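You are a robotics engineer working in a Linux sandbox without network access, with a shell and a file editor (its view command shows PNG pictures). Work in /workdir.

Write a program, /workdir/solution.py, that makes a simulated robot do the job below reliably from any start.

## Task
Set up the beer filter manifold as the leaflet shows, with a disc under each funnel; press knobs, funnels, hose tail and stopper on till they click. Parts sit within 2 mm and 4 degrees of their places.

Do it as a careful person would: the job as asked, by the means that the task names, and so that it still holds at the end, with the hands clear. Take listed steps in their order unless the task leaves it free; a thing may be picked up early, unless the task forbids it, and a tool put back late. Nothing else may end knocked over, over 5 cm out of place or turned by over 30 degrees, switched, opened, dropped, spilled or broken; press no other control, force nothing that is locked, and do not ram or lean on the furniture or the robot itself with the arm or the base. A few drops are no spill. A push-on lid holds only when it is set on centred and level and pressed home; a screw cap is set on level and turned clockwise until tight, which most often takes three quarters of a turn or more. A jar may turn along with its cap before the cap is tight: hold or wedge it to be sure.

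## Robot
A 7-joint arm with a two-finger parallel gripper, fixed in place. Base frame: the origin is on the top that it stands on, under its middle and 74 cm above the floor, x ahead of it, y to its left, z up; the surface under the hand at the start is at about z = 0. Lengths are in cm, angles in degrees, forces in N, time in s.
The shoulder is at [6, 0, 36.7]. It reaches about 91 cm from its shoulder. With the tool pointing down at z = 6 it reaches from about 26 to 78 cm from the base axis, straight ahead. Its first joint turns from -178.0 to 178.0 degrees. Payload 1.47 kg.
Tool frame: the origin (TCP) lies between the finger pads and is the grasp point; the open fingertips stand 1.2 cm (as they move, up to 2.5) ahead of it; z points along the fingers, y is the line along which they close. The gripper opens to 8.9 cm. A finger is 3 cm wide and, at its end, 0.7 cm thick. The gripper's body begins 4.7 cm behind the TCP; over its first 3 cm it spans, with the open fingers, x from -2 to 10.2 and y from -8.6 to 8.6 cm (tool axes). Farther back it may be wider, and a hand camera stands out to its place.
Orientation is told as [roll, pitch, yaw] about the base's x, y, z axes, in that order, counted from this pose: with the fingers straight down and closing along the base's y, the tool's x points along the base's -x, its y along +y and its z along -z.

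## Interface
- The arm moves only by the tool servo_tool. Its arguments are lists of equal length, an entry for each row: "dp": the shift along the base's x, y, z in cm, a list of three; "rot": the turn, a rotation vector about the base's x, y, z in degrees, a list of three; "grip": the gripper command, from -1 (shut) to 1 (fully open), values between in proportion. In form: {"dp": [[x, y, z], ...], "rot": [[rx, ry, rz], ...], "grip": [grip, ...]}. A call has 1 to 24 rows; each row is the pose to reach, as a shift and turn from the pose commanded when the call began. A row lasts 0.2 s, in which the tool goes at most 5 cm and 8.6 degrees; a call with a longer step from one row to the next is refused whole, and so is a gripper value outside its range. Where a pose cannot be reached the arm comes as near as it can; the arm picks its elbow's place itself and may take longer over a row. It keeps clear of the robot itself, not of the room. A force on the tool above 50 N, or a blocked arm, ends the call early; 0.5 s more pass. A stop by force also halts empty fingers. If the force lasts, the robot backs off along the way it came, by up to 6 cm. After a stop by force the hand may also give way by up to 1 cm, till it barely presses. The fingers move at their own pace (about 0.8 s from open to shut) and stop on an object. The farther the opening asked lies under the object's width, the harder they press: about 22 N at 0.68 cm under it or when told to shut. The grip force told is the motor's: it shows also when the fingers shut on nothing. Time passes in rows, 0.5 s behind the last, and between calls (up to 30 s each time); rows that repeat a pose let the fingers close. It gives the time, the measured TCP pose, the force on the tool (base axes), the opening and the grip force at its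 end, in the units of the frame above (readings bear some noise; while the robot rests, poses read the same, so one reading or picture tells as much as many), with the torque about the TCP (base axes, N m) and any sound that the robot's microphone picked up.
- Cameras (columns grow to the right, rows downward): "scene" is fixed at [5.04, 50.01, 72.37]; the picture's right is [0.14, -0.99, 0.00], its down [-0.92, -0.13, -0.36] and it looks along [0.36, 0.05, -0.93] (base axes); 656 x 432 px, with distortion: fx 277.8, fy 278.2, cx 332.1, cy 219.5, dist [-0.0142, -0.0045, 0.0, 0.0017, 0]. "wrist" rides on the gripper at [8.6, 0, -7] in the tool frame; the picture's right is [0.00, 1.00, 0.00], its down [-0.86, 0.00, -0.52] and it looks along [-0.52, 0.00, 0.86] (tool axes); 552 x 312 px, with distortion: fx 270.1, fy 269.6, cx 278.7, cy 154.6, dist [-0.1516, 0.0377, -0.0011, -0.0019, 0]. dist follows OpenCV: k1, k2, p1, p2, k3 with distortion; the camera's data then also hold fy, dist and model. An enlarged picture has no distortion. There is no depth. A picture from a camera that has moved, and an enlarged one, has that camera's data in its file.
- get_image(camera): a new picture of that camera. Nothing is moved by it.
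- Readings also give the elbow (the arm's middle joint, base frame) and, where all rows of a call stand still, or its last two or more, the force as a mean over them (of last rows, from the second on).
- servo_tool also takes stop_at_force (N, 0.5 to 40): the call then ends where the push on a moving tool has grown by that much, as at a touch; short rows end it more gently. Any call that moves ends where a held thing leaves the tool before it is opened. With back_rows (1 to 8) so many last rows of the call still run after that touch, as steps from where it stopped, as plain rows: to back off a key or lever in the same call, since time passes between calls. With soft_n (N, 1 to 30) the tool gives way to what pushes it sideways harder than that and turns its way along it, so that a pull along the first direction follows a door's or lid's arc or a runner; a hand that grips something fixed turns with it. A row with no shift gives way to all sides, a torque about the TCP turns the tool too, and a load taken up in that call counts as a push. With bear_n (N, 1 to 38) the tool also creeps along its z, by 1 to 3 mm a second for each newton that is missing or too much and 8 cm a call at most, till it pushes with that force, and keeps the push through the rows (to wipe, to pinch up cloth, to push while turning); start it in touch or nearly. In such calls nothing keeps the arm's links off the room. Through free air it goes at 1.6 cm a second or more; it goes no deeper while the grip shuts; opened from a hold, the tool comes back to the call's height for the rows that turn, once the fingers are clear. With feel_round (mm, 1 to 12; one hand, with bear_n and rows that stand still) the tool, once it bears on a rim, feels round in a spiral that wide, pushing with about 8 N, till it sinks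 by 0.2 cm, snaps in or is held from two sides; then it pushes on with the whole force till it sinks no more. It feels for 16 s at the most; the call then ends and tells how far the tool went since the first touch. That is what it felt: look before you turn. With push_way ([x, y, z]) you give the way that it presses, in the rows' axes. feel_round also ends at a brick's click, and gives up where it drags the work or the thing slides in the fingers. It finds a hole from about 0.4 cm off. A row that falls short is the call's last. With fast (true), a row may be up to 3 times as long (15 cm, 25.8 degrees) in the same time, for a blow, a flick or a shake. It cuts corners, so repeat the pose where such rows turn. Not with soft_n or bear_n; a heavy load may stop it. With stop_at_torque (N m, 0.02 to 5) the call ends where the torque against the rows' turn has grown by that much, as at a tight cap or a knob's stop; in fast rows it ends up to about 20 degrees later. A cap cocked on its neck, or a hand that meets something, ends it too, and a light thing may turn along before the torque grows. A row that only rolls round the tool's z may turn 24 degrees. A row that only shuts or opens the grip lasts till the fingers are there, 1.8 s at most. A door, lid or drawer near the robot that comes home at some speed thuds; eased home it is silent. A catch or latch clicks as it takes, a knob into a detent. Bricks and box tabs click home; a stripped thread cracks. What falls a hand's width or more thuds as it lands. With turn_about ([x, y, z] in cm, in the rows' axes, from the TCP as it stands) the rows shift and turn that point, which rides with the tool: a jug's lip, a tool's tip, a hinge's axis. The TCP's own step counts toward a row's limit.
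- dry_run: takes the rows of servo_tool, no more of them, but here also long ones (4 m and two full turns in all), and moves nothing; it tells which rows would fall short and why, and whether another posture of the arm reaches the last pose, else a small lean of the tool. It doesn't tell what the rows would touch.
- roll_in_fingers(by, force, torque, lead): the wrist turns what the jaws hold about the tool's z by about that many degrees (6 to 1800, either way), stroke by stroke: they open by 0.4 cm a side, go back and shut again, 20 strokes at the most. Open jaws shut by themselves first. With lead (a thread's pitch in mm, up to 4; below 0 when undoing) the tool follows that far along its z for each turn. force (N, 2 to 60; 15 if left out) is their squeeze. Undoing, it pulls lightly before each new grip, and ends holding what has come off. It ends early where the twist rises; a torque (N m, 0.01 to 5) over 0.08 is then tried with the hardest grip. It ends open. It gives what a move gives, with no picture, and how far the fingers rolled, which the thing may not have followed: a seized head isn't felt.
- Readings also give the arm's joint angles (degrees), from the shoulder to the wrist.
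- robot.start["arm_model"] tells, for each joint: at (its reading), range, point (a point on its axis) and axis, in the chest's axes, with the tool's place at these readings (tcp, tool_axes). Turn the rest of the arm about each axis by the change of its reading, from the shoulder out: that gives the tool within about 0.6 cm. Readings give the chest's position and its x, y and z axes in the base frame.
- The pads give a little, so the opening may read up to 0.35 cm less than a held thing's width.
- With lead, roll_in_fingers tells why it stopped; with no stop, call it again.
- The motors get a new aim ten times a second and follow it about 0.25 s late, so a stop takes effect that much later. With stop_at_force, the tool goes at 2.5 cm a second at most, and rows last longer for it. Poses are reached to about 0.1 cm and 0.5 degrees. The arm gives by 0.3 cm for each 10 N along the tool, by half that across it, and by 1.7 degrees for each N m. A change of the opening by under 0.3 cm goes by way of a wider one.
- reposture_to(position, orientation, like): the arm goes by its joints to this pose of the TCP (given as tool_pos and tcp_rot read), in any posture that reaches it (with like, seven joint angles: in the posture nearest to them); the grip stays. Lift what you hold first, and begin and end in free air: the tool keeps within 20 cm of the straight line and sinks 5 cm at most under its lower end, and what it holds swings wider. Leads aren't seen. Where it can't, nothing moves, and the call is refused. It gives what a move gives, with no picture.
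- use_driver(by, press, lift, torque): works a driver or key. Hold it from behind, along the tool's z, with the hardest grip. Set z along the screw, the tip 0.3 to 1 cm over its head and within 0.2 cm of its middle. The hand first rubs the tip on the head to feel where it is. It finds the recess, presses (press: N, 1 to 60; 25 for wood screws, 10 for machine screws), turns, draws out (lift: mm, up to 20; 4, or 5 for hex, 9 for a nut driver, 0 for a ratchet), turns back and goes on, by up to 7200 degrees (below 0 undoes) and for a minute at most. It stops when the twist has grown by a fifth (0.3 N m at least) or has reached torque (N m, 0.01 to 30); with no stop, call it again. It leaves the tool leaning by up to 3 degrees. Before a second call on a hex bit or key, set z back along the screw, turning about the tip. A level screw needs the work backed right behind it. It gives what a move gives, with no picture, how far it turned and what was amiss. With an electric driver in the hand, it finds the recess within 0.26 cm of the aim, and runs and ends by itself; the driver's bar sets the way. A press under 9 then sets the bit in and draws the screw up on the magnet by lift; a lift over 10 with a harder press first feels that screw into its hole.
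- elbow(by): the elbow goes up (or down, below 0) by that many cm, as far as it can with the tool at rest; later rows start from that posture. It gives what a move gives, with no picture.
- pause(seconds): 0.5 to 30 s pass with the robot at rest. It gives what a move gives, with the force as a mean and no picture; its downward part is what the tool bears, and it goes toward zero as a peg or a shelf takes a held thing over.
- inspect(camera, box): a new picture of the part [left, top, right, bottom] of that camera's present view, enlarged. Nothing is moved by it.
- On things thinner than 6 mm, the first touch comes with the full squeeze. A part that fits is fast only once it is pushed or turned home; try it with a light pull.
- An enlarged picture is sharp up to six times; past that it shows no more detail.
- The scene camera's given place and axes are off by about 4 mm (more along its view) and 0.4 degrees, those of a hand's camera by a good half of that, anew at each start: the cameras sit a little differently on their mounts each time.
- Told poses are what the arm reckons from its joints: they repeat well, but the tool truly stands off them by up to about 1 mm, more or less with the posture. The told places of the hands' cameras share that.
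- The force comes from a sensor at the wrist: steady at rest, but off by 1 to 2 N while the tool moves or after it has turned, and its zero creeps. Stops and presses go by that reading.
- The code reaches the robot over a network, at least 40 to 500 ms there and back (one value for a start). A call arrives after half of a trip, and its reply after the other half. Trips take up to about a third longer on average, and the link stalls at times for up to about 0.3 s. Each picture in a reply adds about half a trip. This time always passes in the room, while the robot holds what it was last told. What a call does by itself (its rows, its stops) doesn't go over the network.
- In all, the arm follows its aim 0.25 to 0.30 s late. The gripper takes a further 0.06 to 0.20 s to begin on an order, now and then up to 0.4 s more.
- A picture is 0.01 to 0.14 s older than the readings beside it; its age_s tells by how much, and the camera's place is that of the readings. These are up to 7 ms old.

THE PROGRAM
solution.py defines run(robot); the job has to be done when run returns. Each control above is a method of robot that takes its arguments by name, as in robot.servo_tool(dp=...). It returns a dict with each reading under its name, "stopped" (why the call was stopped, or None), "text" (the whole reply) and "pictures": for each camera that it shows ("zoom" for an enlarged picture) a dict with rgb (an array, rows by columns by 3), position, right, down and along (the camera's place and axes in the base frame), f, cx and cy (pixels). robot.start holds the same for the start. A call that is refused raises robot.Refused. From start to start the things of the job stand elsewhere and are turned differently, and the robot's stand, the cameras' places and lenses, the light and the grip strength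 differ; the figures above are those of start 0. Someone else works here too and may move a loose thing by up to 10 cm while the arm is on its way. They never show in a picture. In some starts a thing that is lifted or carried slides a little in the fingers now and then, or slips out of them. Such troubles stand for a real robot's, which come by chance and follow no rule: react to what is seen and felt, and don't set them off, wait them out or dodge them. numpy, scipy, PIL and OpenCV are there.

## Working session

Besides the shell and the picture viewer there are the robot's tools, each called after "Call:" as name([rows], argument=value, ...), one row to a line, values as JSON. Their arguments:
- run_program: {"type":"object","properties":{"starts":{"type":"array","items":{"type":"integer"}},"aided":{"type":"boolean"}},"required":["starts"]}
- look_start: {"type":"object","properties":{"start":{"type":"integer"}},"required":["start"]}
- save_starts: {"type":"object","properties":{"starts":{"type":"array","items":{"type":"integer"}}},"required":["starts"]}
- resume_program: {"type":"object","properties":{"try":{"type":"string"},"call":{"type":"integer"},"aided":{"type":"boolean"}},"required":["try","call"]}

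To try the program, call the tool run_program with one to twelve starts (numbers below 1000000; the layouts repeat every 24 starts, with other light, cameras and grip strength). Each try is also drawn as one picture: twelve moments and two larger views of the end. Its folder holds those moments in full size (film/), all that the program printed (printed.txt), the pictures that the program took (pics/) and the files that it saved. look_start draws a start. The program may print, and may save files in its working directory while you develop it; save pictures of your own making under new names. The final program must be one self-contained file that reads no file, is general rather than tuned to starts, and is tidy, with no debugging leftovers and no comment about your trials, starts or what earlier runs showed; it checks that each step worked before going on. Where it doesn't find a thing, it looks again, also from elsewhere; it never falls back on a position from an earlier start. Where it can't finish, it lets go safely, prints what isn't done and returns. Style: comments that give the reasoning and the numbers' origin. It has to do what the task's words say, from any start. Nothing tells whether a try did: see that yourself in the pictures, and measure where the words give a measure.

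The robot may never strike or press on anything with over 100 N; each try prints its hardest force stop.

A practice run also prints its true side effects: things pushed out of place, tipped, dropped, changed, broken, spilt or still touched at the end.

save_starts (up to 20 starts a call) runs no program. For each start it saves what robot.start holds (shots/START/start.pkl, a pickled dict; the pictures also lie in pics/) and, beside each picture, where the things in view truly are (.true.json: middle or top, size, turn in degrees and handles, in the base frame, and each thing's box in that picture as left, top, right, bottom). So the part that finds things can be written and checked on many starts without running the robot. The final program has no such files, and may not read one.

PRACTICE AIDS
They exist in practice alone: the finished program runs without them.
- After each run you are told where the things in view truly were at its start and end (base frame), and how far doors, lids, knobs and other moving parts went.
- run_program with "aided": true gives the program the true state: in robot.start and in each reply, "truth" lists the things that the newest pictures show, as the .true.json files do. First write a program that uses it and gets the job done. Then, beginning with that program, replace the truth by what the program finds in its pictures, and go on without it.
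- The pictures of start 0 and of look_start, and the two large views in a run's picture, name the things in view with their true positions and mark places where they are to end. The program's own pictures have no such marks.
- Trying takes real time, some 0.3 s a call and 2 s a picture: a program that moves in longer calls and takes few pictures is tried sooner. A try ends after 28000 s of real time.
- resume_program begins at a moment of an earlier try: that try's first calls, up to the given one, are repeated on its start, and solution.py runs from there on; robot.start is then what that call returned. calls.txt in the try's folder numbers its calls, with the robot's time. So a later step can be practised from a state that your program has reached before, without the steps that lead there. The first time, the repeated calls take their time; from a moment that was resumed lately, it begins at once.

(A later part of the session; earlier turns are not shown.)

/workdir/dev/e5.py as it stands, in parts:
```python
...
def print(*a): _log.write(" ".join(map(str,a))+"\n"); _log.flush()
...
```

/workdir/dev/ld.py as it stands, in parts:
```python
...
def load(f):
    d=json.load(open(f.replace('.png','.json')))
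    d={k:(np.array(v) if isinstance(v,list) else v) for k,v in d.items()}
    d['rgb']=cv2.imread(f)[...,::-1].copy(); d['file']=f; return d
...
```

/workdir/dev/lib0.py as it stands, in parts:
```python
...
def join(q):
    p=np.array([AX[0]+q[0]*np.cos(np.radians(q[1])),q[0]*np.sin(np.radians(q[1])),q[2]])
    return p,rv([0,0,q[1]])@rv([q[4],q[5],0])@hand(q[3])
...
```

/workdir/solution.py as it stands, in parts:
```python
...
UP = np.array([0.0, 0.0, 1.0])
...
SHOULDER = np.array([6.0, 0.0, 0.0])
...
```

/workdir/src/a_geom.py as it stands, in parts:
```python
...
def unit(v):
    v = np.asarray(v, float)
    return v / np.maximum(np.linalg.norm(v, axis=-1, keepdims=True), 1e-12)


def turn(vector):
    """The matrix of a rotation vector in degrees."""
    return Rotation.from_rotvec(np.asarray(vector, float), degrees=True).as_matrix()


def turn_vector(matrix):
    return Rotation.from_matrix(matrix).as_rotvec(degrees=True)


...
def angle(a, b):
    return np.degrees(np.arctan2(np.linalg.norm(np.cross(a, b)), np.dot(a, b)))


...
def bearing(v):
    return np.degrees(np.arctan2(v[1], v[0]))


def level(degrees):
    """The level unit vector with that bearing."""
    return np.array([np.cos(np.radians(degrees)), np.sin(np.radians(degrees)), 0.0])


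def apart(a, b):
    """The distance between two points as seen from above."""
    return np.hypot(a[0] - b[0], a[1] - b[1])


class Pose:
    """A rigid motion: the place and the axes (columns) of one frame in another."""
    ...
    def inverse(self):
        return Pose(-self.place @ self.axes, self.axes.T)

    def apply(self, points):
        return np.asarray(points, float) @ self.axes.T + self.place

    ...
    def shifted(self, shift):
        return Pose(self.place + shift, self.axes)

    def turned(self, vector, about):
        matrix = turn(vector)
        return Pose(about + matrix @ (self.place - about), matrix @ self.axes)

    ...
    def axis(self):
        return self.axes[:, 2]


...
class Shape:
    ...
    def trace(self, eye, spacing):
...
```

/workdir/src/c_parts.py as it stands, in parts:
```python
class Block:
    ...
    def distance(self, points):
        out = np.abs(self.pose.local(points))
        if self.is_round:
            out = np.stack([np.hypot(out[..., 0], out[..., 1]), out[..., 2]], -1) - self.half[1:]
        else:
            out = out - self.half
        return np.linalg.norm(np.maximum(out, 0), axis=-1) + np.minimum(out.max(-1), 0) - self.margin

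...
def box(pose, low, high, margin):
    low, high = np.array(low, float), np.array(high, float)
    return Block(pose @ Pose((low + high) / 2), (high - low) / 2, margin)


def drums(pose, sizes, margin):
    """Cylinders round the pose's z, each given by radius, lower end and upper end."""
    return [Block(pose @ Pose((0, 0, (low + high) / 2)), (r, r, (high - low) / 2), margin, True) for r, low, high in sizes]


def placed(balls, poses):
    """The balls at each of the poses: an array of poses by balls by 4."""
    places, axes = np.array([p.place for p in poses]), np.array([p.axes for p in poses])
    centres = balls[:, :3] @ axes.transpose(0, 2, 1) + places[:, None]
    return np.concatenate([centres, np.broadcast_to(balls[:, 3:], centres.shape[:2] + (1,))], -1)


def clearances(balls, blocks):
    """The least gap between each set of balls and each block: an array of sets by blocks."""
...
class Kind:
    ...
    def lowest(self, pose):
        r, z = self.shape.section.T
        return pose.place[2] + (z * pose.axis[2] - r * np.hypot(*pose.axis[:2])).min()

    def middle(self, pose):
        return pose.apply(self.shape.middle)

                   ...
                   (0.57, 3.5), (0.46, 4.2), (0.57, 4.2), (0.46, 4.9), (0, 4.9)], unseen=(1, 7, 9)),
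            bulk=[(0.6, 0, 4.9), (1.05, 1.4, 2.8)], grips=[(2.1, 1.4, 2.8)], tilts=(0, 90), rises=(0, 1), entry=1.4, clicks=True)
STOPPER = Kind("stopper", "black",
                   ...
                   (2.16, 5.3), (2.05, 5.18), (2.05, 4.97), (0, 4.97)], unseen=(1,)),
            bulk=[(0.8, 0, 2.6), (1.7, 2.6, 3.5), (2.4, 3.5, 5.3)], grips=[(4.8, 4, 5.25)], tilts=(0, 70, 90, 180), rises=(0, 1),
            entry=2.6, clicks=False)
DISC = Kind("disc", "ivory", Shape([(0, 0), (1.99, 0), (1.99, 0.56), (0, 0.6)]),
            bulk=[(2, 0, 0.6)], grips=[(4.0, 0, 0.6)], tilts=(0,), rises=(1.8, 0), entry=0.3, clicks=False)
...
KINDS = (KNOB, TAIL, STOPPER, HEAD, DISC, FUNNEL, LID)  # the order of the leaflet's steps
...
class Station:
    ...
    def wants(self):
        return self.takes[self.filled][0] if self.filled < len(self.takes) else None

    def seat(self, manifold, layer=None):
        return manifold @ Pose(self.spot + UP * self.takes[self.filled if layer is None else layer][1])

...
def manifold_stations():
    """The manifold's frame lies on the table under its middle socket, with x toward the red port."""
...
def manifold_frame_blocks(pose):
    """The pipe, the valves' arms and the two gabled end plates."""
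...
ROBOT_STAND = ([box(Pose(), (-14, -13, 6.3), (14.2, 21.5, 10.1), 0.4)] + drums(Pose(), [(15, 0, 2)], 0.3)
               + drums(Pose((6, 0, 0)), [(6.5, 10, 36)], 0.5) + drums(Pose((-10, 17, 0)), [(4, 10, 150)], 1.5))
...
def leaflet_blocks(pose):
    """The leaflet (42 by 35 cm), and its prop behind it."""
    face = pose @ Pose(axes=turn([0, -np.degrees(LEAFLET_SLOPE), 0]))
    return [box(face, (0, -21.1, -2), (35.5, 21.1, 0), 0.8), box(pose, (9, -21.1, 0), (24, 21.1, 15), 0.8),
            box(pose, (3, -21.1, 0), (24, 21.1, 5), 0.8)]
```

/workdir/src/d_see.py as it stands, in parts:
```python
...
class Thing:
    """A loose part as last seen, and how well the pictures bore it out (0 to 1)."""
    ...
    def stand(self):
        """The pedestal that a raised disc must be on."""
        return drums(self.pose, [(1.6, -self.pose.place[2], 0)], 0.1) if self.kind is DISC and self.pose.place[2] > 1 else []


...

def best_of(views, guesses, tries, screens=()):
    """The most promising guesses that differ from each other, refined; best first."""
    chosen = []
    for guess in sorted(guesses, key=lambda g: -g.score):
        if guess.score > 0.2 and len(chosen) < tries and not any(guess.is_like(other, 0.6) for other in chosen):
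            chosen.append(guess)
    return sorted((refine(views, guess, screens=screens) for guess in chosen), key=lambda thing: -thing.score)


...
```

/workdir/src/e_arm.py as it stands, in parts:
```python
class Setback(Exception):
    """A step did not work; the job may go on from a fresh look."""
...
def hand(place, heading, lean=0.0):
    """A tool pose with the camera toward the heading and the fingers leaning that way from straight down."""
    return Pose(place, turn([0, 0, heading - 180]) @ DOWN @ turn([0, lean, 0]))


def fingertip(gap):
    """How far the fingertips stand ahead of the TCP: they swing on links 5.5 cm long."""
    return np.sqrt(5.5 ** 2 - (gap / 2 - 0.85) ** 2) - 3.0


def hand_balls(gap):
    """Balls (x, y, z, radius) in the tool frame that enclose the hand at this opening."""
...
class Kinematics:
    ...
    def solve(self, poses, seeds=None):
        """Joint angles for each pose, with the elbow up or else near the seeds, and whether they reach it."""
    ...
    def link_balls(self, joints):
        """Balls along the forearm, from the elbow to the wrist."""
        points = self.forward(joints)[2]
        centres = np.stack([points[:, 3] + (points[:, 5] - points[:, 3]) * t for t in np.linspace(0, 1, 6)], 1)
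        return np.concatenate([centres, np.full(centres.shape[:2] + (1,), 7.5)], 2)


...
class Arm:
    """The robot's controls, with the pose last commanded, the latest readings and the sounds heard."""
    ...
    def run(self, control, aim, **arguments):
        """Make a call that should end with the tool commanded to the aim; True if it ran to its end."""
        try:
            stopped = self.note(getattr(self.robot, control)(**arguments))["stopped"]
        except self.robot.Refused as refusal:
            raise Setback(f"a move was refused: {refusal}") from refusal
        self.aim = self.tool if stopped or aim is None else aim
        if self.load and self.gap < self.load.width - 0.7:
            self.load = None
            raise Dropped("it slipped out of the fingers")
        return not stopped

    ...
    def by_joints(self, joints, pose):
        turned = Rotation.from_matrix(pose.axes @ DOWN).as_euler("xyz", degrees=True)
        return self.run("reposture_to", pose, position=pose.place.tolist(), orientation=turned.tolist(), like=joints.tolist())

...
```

View /workdir/dev/s.png

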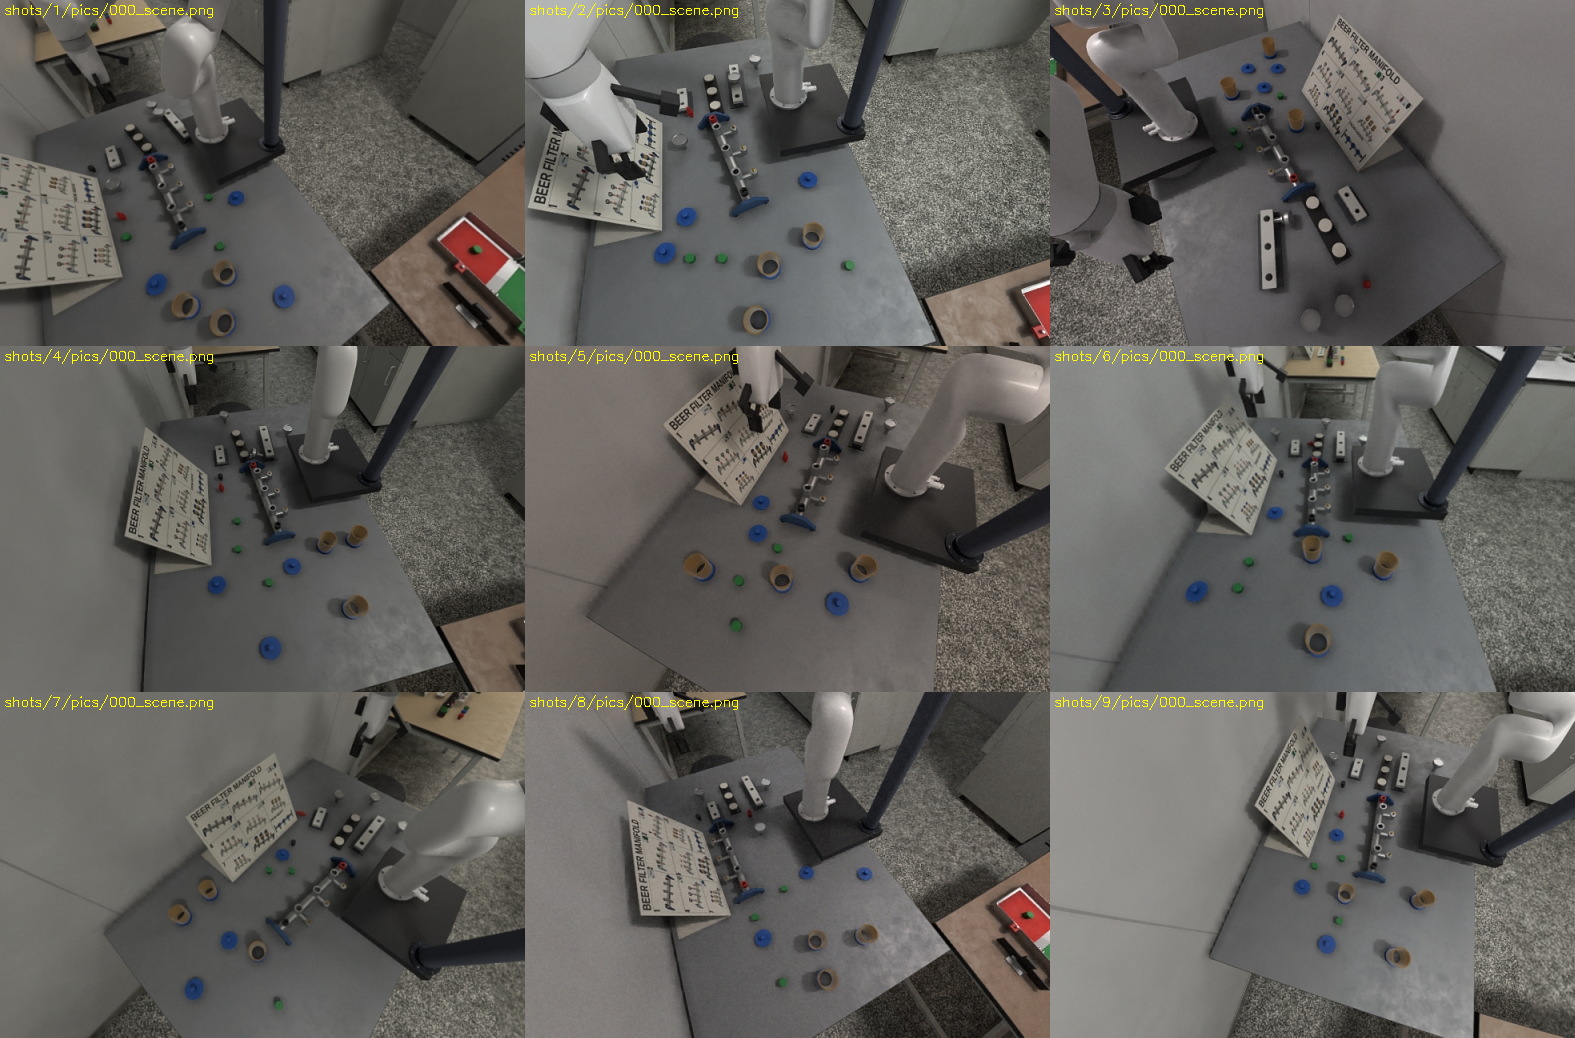

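```bash
cd /workdir && cat > src/f_plan.py <<'EOF'
TABLE = box(Pose(), (-200, -200, -10), (200, 200, 0), 0)
ROOM = 1.3  # how much wider than a part the fingers open for it
LEANS = [0] + [sign * lean for lean in (12, 25, 40, 55, 70, 90, 115, 135) for sign in (1, -1)]
JOINT_STEPS = np.array([2, 2, 2, 2, 4, 4, 6.0])  # degrees by which each joint moves the hand some 2 cm
LOOK_BACK = 10.0  # from this far behind a grasp, the part shows in the middle of the picture
HOVER = 3.0  # a carried part arrives this high over its seat's rim, as it may have slid down in the fingers


class Grasp:
    """A way to hold a part: the tool's pose in the part's frame, the width between the pads, and its worth."""

    def __init__(self, kind, tool, width, worth=0.0):
        self.kind, self.tool, self.width, self.worth = kind, tool, width, worth

    def balls(self):
        """The held part, in the tool's frame."""
        return placed(self.kind.balls(), [self.tool.inverse()])[0]


def working_hand(width):
    """The hand both shut on that width and opened for it."""
    return np.vstack([hand_balls(width), hand_balls(width + ROOM)])


def spun(pose, degrees):
    """The same place and axis, turned about that axis by so much from where its y is level."""
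    return Pose(pose.place, turn(UP * bearing(pose.axis)) @ turn([0, angle(pose.axis, UP), 0]) @ turn(UP * degrees))


def room(tools, balls, blocks):
    """The least gap that the balls keep from the blocks, at each of the tool's poses."""
    return clearances(placed(balls, tools), blocks).min(1)


def grasps(kind, lean, ends):
    """The grasps with the fingers at this lean to the part's axis that fit at both ends of a trip.

    An end is the part's pose there, the blocks that are there whichever way the hand is turned, and the gap to keep.
    """
    axes, depths = hand((0, 0, 0), 0, lean).axes, np.arange(-0.5, 1.6, 0.05)
    for (rank, (width, low, high)), x in itertools.product(enumerate(kind.grips), (0, -0.6, 0.6, -1.2, 1.2) if lean else [0]):
        # The middle of the gripped stretch comes at x on the pad (3 cm wide), and at some depth from the tip.
        along = np.linspace(low - high, high - low, 21) / 2
        cover = np.minimum(1.5 - np.abs(x + along * axes[2, 0]), depths[:, None] - along * axes[2, 2])
        firmness = np.clip(cover / 0.5, 0, 1).mean(1) * (high - low)
        tools = [Pose(UP * (low + high) / 2 - axes @ [x, 0, fingertip(width) - depth], axes) for depth in depths]
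        spare = room(tools, hand_balls(width + 0.8), drums(Pose(), kind.bulk, 0.1))
        for pose, blocks, gap in ends:
            sides = [room([frame @ tool for tool in tools], working_hand(width), blocks) for frame in (spun(pose, 0), spun(pose, 180))]
            spare = np.minimum(spare, np.maximum(*sides) - gap)
        worth = np.sqrt(firmness) + 0.3 * np.minimum(spare, 0.3)
        worth[(spare < 0) | (firmness < min(0.25, (high - low) / 5))] = -np.inf
        # A part that is held askew or at the pad's edge turns more easily when it is pressed.
        doubt = 0.5 * rank + 0.2 * abs(x) + (0.25 + 0.007 * abs(lean) if lean else 0)
        if np.isfinite(worth.max()):
            yield Grasp(kind, tools[worth.argmax()], width, worth.max() - doubt)


def backed(tool, distance):
    """The tool drawn back from a grasp, between its own way and straight up, with the part between the fingers' planes."""
    return tool.shifted(distance * unit(UP - tool.axes[:, 1] * tool.axes[2, 1] - tool.axis))


class Stance:
    """A pose to work at, the pose and joints with which the arm arrives for it, the room round the hand, and its worth."""

    def __init__(self, tool, arrival, joints, gap, worth):
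        self.tool, self.arrival, self.joints, self.gap, self.worth = tool, arrival, joints, gap, worth


class Trip:
    """How a part gets to a goal: the grasp, and the stances in which it is taken and left."""

    def __init__(self, thing, goal, grasp, pick, place):
        self.thing, self.goal, self.grasp, self.pick, self.place = thing, goal, grasp, pick, place
        self.worth, self.station = grasp.worth + pick.worth + place.worth, None


class Planner:
    """Chooses poses and ways that the arm reaches and that keep clear of the blocks."""

    def __init__(self, arm):
        self.arm, self.kinematics, self.failed = arm, arm.kinematics, []

    def forearm_room(self, joints, blocks):
        return clearances(self.kinematics.link_balls(joints), [b for b in blocks if b not in ROBOT_STAND] + [TABLE]).min(1)

    def best(self, ways, balls, blocks, least, merits=0.0):
        """Of the ways (each a list of tool poses, from the work to where the arm arrives), the best stance, if any."""
        if not ways:
            return None
        gaps = room([pose for way in ways for pose in way], balls, blocks).reshape(len(ways), -1).min(1)
        worth = 0.5 * np.minimum(gaps, 1) + 0.08 * np.minimum(gaps, 4) + merits
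        worth -= [sum(np.linalg.norm(way[0].place - tool.place) < 2 and np.trace(way[0].axes.T @ tool.axes) > 2.8
                      for tool in self.failed) for way in ways]
        chosen = np.flatnonzero(gaps > least)
        if not len(chosen):
            return None
        joints, reached = self.kinematics.solve([ways[i][-1] for i in chosen])
        deepest, also = self.kinematics.solve([ways[i][0] for i in chosen], joints)
        low, high = self.kinematics.limits.T
        play = np.minimum(np.minimum(joints, deepest) - low, high - np.maximum(joints, deepest)).min(1)
        worth = worth[chosen] + 0.02 * np.minimum(play, 15) - np.abs(joints - self.arm.joints).sum(1) / 2500 - np.abs(joints[:, 2]) / 300
        worth[~reached | ~also | (self.forearm_room(deepest, blocks) < 0.5) | (np.abs(deepest - joints).max(1) > 40)] = -np.inf
        i = worth.argmax()
        way = ways[chosen[i]]
        return Stance(way[0], way[-1], joints[i], gaps[chosen[i]], worth[i]) if np.isfinite(worth[i]) else None

    def stance(self, pose, grasp, blocks, taking):
        """The best turn of the hand round the part's axis, to take the part from that pose or to bring it there."""
        tools, balls = [spun(pose, a) @ grasp.tool for a in range(0, 360, 10)], working_hand(grasp.width)
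        tools = [tool for tool, gap in zip(tools, room(tools, balls, [TABLE]))
                 if gap > 0.1 and tool.axis[2] < 0.05 and abs(tool.axes[2, 1]) < 0.36]
        ways = [[tool.shifted(UP * up) for up in (0, 1.5, 3.5, 6)] + [backed(tool, far) for far in (2, 4.5, 7)]
                + [backed(tool, LOOK_BACK) if taking else tool.shifted(UP * (grasp.kind.entry + HOVER))] for tool in tools]
        merits = np.array([-0.5 * (angle(tool.axis, -UP) / 60) ** 1.5 - 1.5 * abs(tool.axes[2, 1]) for tool in tools])
        return self.best(ways, balls, blocks, 0.0, merits)

    def trip(self, thing, goal, seat_blocks, blocks):
        """The best trip that brings the part to the goal, or None."""
        ends, best = [(thing.pose, seat_blocks + [TABLE], 0.2), (goal, seat_blocks + [TABLE], 0.1)], None
        for lean in LEANS:
            for grasp in grasps(thing.kind, lean, ends):
                # No two stances are worth more than 2 together.
                pick = (best is None or grasp.worth + 2 > best.worth) and self.stance(thing.pose, grasp, blocks + seat_blocks, True)
                place = pick and self.stance(goal, grasp, blocks, False)
                if place and (best is None or grasp.worth + pick.worth + place.worth > best.worth):
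                    best = Trip(thing, goal, grasp, pick, place)
            if best and lean <= 0 and angle(thing.pose.axis, goal.axis) < 5 and min(best.pick.gap, best.place.gap) > 0.3:
                break
        return best

    def viewpoint(self, point, distance, heading, blocks, lean=15):
        """A stance from which the point shows above the fingers, as near that heading and lean as may be."""
        ways, merits = [], []
        for swerve, slant, far in itertools.product(range(-180, 180, 20), {lean, 5, 30}, (distance, distance + 8)):
            tool = hand((0, 0, 0), heading + swerve, slant)
            camera = self.arm.camera(tool)
            sight = far * camera.axes @ unit([0, -0.2, 1])
            hidden = any(block.distance(point - np.outer(np.linspace(0.3, 1, 15), sight)).min() < 1 for block in blocks if block.opaque)
            ways.append([tool.shifted(point - sight - camera.place)])
            merits.append(-abs(swerve) / 100 - abs(slant - lean) / 50 - (far - distance) / 20 - 3 * hidden)
        return self.best(ways, self.swept(), blocks + [TABLE], 2.0, np.array(merits))

    def swept(self):
        balls = hand_balls(max(self.arm.gap, 0))
        return np.vstack([balls, self.arm.load.balls()]) if self.arm.load else balls

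    def room_along(self, corners, blocks):
        """The room to spare on a way that runs straight, in joint angles, from corner to corner."""
        joints = np.vstack([np.linspace(a, b, int((np.abs(b - a) / JOINT_STEPS).max()) + 2) for a, b in zip(corners, corners[1:])])
        poses = self.kinematics.poses(joints)
        gaps, forearm = room(poses, self.swept(), blocks + [TABLE]), self.forearm_room(joints, blocks)
        places = np.array([pose.place for pose in poses])
        # Close to either end there is only as much room as the end itself has.
        wanted = np.min([np.full(len(gaps), 3.0)] + [
            gaps[end] - 0.3 + 0.25 * np.linalg.norm(places - places[end], axis=1) for end in (0, -1)], axis=0)
        return min((gaps - wanted).min(), (forearm - min(1, forearm[0], forearm[-1]) + 0.3).min())

    def way(self, goal, joints, blocks):
        """Joint angles of the corners of the lowest clear way from here to the goal."""
        start, best = self.arm.joints, (-np.inf, None)
        for height in (0, 13, 18, 24, 31, 38, 45):
            for inward in (False, True):
                ends = [Pose([*end.place[:2], max(end.place[2], height)], end.axes) for end in (self.arm.tool, goal)]
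                if inward:
                    radii = [apart(end.place, SHOULDER) for end in ends]
                    ends = [end.shifted(level(bearing(end.place - SHOULDER)) * (np.clip(r, 36, 46) - r)) for end, r in zip(ends, radii)]
                tops, reached = self.kinematics.solve(ends, np.array([start, joints]))
                corners = [start, *[top for top, end in zip(tops, (start, joints)) if np.abs(top - end).max() > 2], joints]
                spare = self.room_along(corners, blocks) if reached.all() else -np.inf
                if spare >= 0:
                    return corners
                best = max(best, (spare, corners), key=lambda pair: pair[0])
        if best[0] < -1.5:
            raise Setback("there is no clear way")
        return best[1]

    def travel(self, goal, joints, blocks):
        corners = self.way(goal, joints, blocks)
        # In short pieces, so that the arm's own way between them keeps to the one that was checked.
        steps = np.vstack([np.linspace(a, b, int((np.abs(b - a) / JOINT_STEPS).max() / 22) + 2)[1:] for a, b in zip(corners, corners[1:])])
        for step, pose in zip(steps, self.kinematics.poses(steps)[:-1] + [goal]):
            if not self.arm.by_joints(step, pose):
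                raise Setback("the arm was stopped on its way")
EOF
python - <<'EOF'
import re
p='/workdir/src/e_arm.py'; s=open(p).read()
old='''        self.aim = self.tool if stopped or aim is None else aim
'''
new='''        if stopped and "on the row's line" in stopped:
            way = aim.place - self.aim.place
            share = np.clip((self.tool.place - self.aim.place) @ way / max(way @ way, 1e-9), 0, 1)
            self.aim = self.aim.turned(share * turn_vector(aim.axes @ self.aim.axes.T), self.aim.place).shifted(share * way)
        else:
            self.aim = self.tool if stopped or "bear_n" in arguments else aim
'''
assert old in s; s=s.replace(old,new); open(p,'w').write(s)
p='/workdir/src/c_parts.py'; s=open(p).read()
s=s.replace("grips=[(2.1, 1.4, 2.8)], tilts=(0, 90), rises=(0, 1), entry=1.4, clicks=True)","grips=[(2.1, 1.4, 2.8), (1.15, 2.9, 4.9), (1.2, 0, 1.3)],\n            tilts=(0, 90), rises=(0, 1), entry=1.4, clicks=True)")
s=s.replace("grips=[(4.8, 4, 5.25)], tilts=(0, 70, 90, 180), rises=(0, 1),\n            entry=2.6","grips=[(4.8, 4, 5.25), (1.6, 0, 2.5)],\n            tilts=(0, 70, 90, 180), rises=(0, 1), entry=2.6")
s=s.replace("1.5))\n\n\n\nRACKS","1.5))\n\nRACKS")
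s=s.replace('''    """The leaflet (42 by 35 cm), and its prop behind it."""''','''    """The leaflet (42 by 35 cm), its prop, and the wall that it stands against."""''')
s=s.replace("box(pose, (3, -21.1, 0), (24, 21.1, 5), 0.8)]","box(pose, (3, -21.1, 0), (24, 21.1, 5), 0.8), box(Pose(pose.place), (20, -200, 0), (40, 200, 200), 1.0)]")
open(p,'w').write(s)
p='/workdir/src/d_see.py'; s=open(p).read()
old='''def best_of('''
new='''def grounded(thing, eye, within):
    """The part set straight and moved along the line of sight to a height at which it can rest, if one is that near."""
    kind, pose, sight = thing.kind, thing.pose, thing.middle - eye
    if thing.tilt < 3.5:
        pose = Pose(thing.middle - kind.shape.middle)
    drop = min((rise - kind.lowest(pose) for rise in (kind.rises if thing.tilt < 3.5 else [0])), key=abs)
    return Thing(kind, pose.shifted(sight * drop / min(sight[2], -1)) if abs(drop) < within else pose, thing.score)


def best_of('''
s=s.replace(old,new,1); open(p,'w').write(s)
EOF
cat > dev/t6.py <<'EOF'
exec(open('/workdir/dev/off.py').read())
for _f in ('e_arm','f_plan'): exec(compile(open(f'/workdir/src/{_f}.py').read(),_f,'exec'))
import pickle
class R: pass
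for s in map(int,sys.argv[1:]):
    r=R(); r.start=pickle.load(open(f'shots/{s}/start.pkl','rb')); A=Arm(r); P=Planner(A)
    L,M,Rk,TH=pickle.load(open(f'dev/w{s}.pkl','rb')); st=manifold_stations()
    TH=[Thing(KINDS[k],p,1) for k,p in TH]; TH=[grounded(t,t.middle+UP*40,0.6) for t in TH]; fixed=ROBOT_STAND+leaflet_blocks(L)+Rk+[b for t in TH for b in t.stand()]
    out=[]; T0=time.time()
    for kind in KINDS:
        for th in sorted([t for t in TH if t.kind is kind],key=lambda t:-t.tilt):
            x=[x for x in st if x.wants() is kind][0]; t0=time.time()
            blocks=fixed+manifold_frame_blocks(M)+[b for y in st if y is not x for b in y.blocks(M)]+[b for t in TH if t is not th for b in t.blocks()]
            tr=P.trip(th,x.seat(M).shifted(UP*(0.3 if kind is DISC else 0)),x.blocks(M),blocks)
            if tr:
                g,pk,pl=tr.grasp,tr.pick,tr.place; tip=g.tool.apply([0,0,fingertip(g.width)])
                out.append('%s t%d a%.0f w%.1f tip(%.1f,%.2f) gap%.1f/%.1f %.0fs'%(kind.name[-4:],th.tilt,angle(g.tool.axis,-UP)*np.sign(g.tool.axis[0]),g.width,tip[0],tip[2],pk.gap,pl.gap,time.time()-t0))
            else: out.append('%s t%d NONE %s'%(kind.name,th.tilt,th.middle.round(0)))
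            TH.remove(th); x.filled+=1
    print(s,'%.0fs'%(time.time()-T0),' | '.join(o for i,o in enumerate(out) if s==0 or ' a0 ' not in o or 'gap0.0' in o or 'gap0.1' in o or 'gap0.2' in o),flush=True)
EOF
export OMP_NUM_THREADS=1; (python dev/t6.py 0 1 2 3 4 5 > dev/o1.txt 2>&1 & python dev/t6.py 6 7 8 9 10 11 > dev/o2.txt 2>&1; wait); cat dev/o1.txt dev/o2.txt
```

```text
0 8s knob t0 a-12 w2.4 tip(-0.1,0.51) gap3.7/1.0 2s | knob t0 a0 w2.4 tip(0.0,0.25) gap4.0/0.8 0s | knob t0 a12 w2.4 tip(0.1,0.51) gap4.0/1.1 1s | tail t0 a0 w1.1 tip(0.0,2.85) gap2.0/1.4 0s | pper t0 a0 w2.1 tip(0.0,1.55) gap1.0/0.4 0s | head t0 a0 w4.8 tip(0.0,3.48) gap4.5/2.4 0s | head t0 a0 w4.8 tip(0.0,3.48) gap5.2/2.7 0s | head t0 a12 w4.8 tip(0.2,3.50) gap1.1/2.3 2s | disc t0 a0 w4.0 tip(0.0,0.20) gap0.5/4.2 0s | disc t0 a0 w4.0 tip(0.0,0.20) gap0.5/4.0 0s | disc t0 a-12 w4.0 tip(-1.2,0.50) gap0.5/4.3 1s | nnel t0 a0 w5.6 tip(0.0,4.30) gap5.1/4.8 0s | nnel t0 a0 w5.6 tip(0.0,4.30) gap4.7/4.4 0s | nnel t0 a0 w5.6 tip(0.0,4.30) gap8.5/4.4 0s | lid t0 a0 w1.6 tip(0.0,1.15) gap5.7/4.1 0s | lid t0 a0 w1.6 tip(0.0,1.15) gap4.7/4.0 0s | lid t0 a0 w1.6 tip(0.0,1.15) gap37.1/4.0 0s
1 17s knob t0 a-12 w2.4 tip(-0.1,0.51) gap0.7/0.8 2s | knob t0 a-12 w2.4 tip(-0.1,0.51) gap2.9/0.8 2s | head t0 a0 w4.8 tip(0.0,3.48) gap0.0/2.4 9s | lid t0 a-12 w1.6 tip(-0.1,1.41) gap1.6/4.2 2s
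2 5s knob t0 a-12 w2.4 tip(-0.1,0.51) gap4.2/0.8 2s
3 20s knob t0 a-12 w2.4 tip(-0.1,0.51) gap2.5/0.8 2s | knob t0 a-12 w2.4 tip(0.5,0.53) gap0.4/0.9 2s | knob t0 a-25 w2.4 tip(-0.1,0.81) gap1.1/1.1 3s | tail t0 a12 w1.1 tip(0.2,2.92) gap2.3/1.8 3s | head t75 a-40 w4.8 tip(-0.6,3.86) gap1.7/3.0 8s
4 15s knob t0 a-12 w2.4 tip(-0.1,0.51) gap4.6/0.8 2s | knob t0 a-12 w2.4 tip(-0.1,0.51) gap4.0/0.8 2s | head t70 a40 w4.8 tip(0.6,3.86) gap0.4/2.1 8s
5 5s knob t0 a-12 w2.4 tip(-0.1,0.51) gap5.8/0.8 2s
6 9s knob t0 a-12 w2.4 tip(-0.1,0.51) gap6.1/0.8 2s | knob t0 a-12 w2.4 tip(-0.1,0.51) gap1.6/0.8 2s | hose tail t87 NONE [ 32. -28.   1.]
7 12s knob t0 a-25 w2.4 tip(-1.3,1.09) gap3.2/1.0 4s | hose tail t89 NONE [ 53. -12.   1.] | head t0 a12 w4.8 tip(0.2,3.50) gap4.4/2.6 1s | disc t0 a-12 w4.0 tip(-1.2,0.50) gap0.5/2.6 1s | nnel t0 a12 w5.6 tip(0.3,4.33) gap6.2/4.1 1s | lid t0 a-12 w1.6 tip(-0.1,1.41) gap29.3/4.0 1s
8 3s 
9 5s knob t0 a-12 w2.4 tip(-0.1,0.51) gap2.3/0.8 2s
10 7s knob t0 a-12 w2.4 tip(-0.1,0.51) gap3.6/0.8 2s | knob t0 a-12 w2.4 tip(-0.1,0.51) gap1.1/0.8 2s
11 10s knob t0 a-12 w2.4 tip(-0.1,0.51) gap5.0/0.8 2s | tail t0 a12 w1.1 tip(0.2,2.92) gap3.6/1.6 4s | lid t0 a-12 w1.6 tip(-0.1,1.41) gap0.8/4.1 1s
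```

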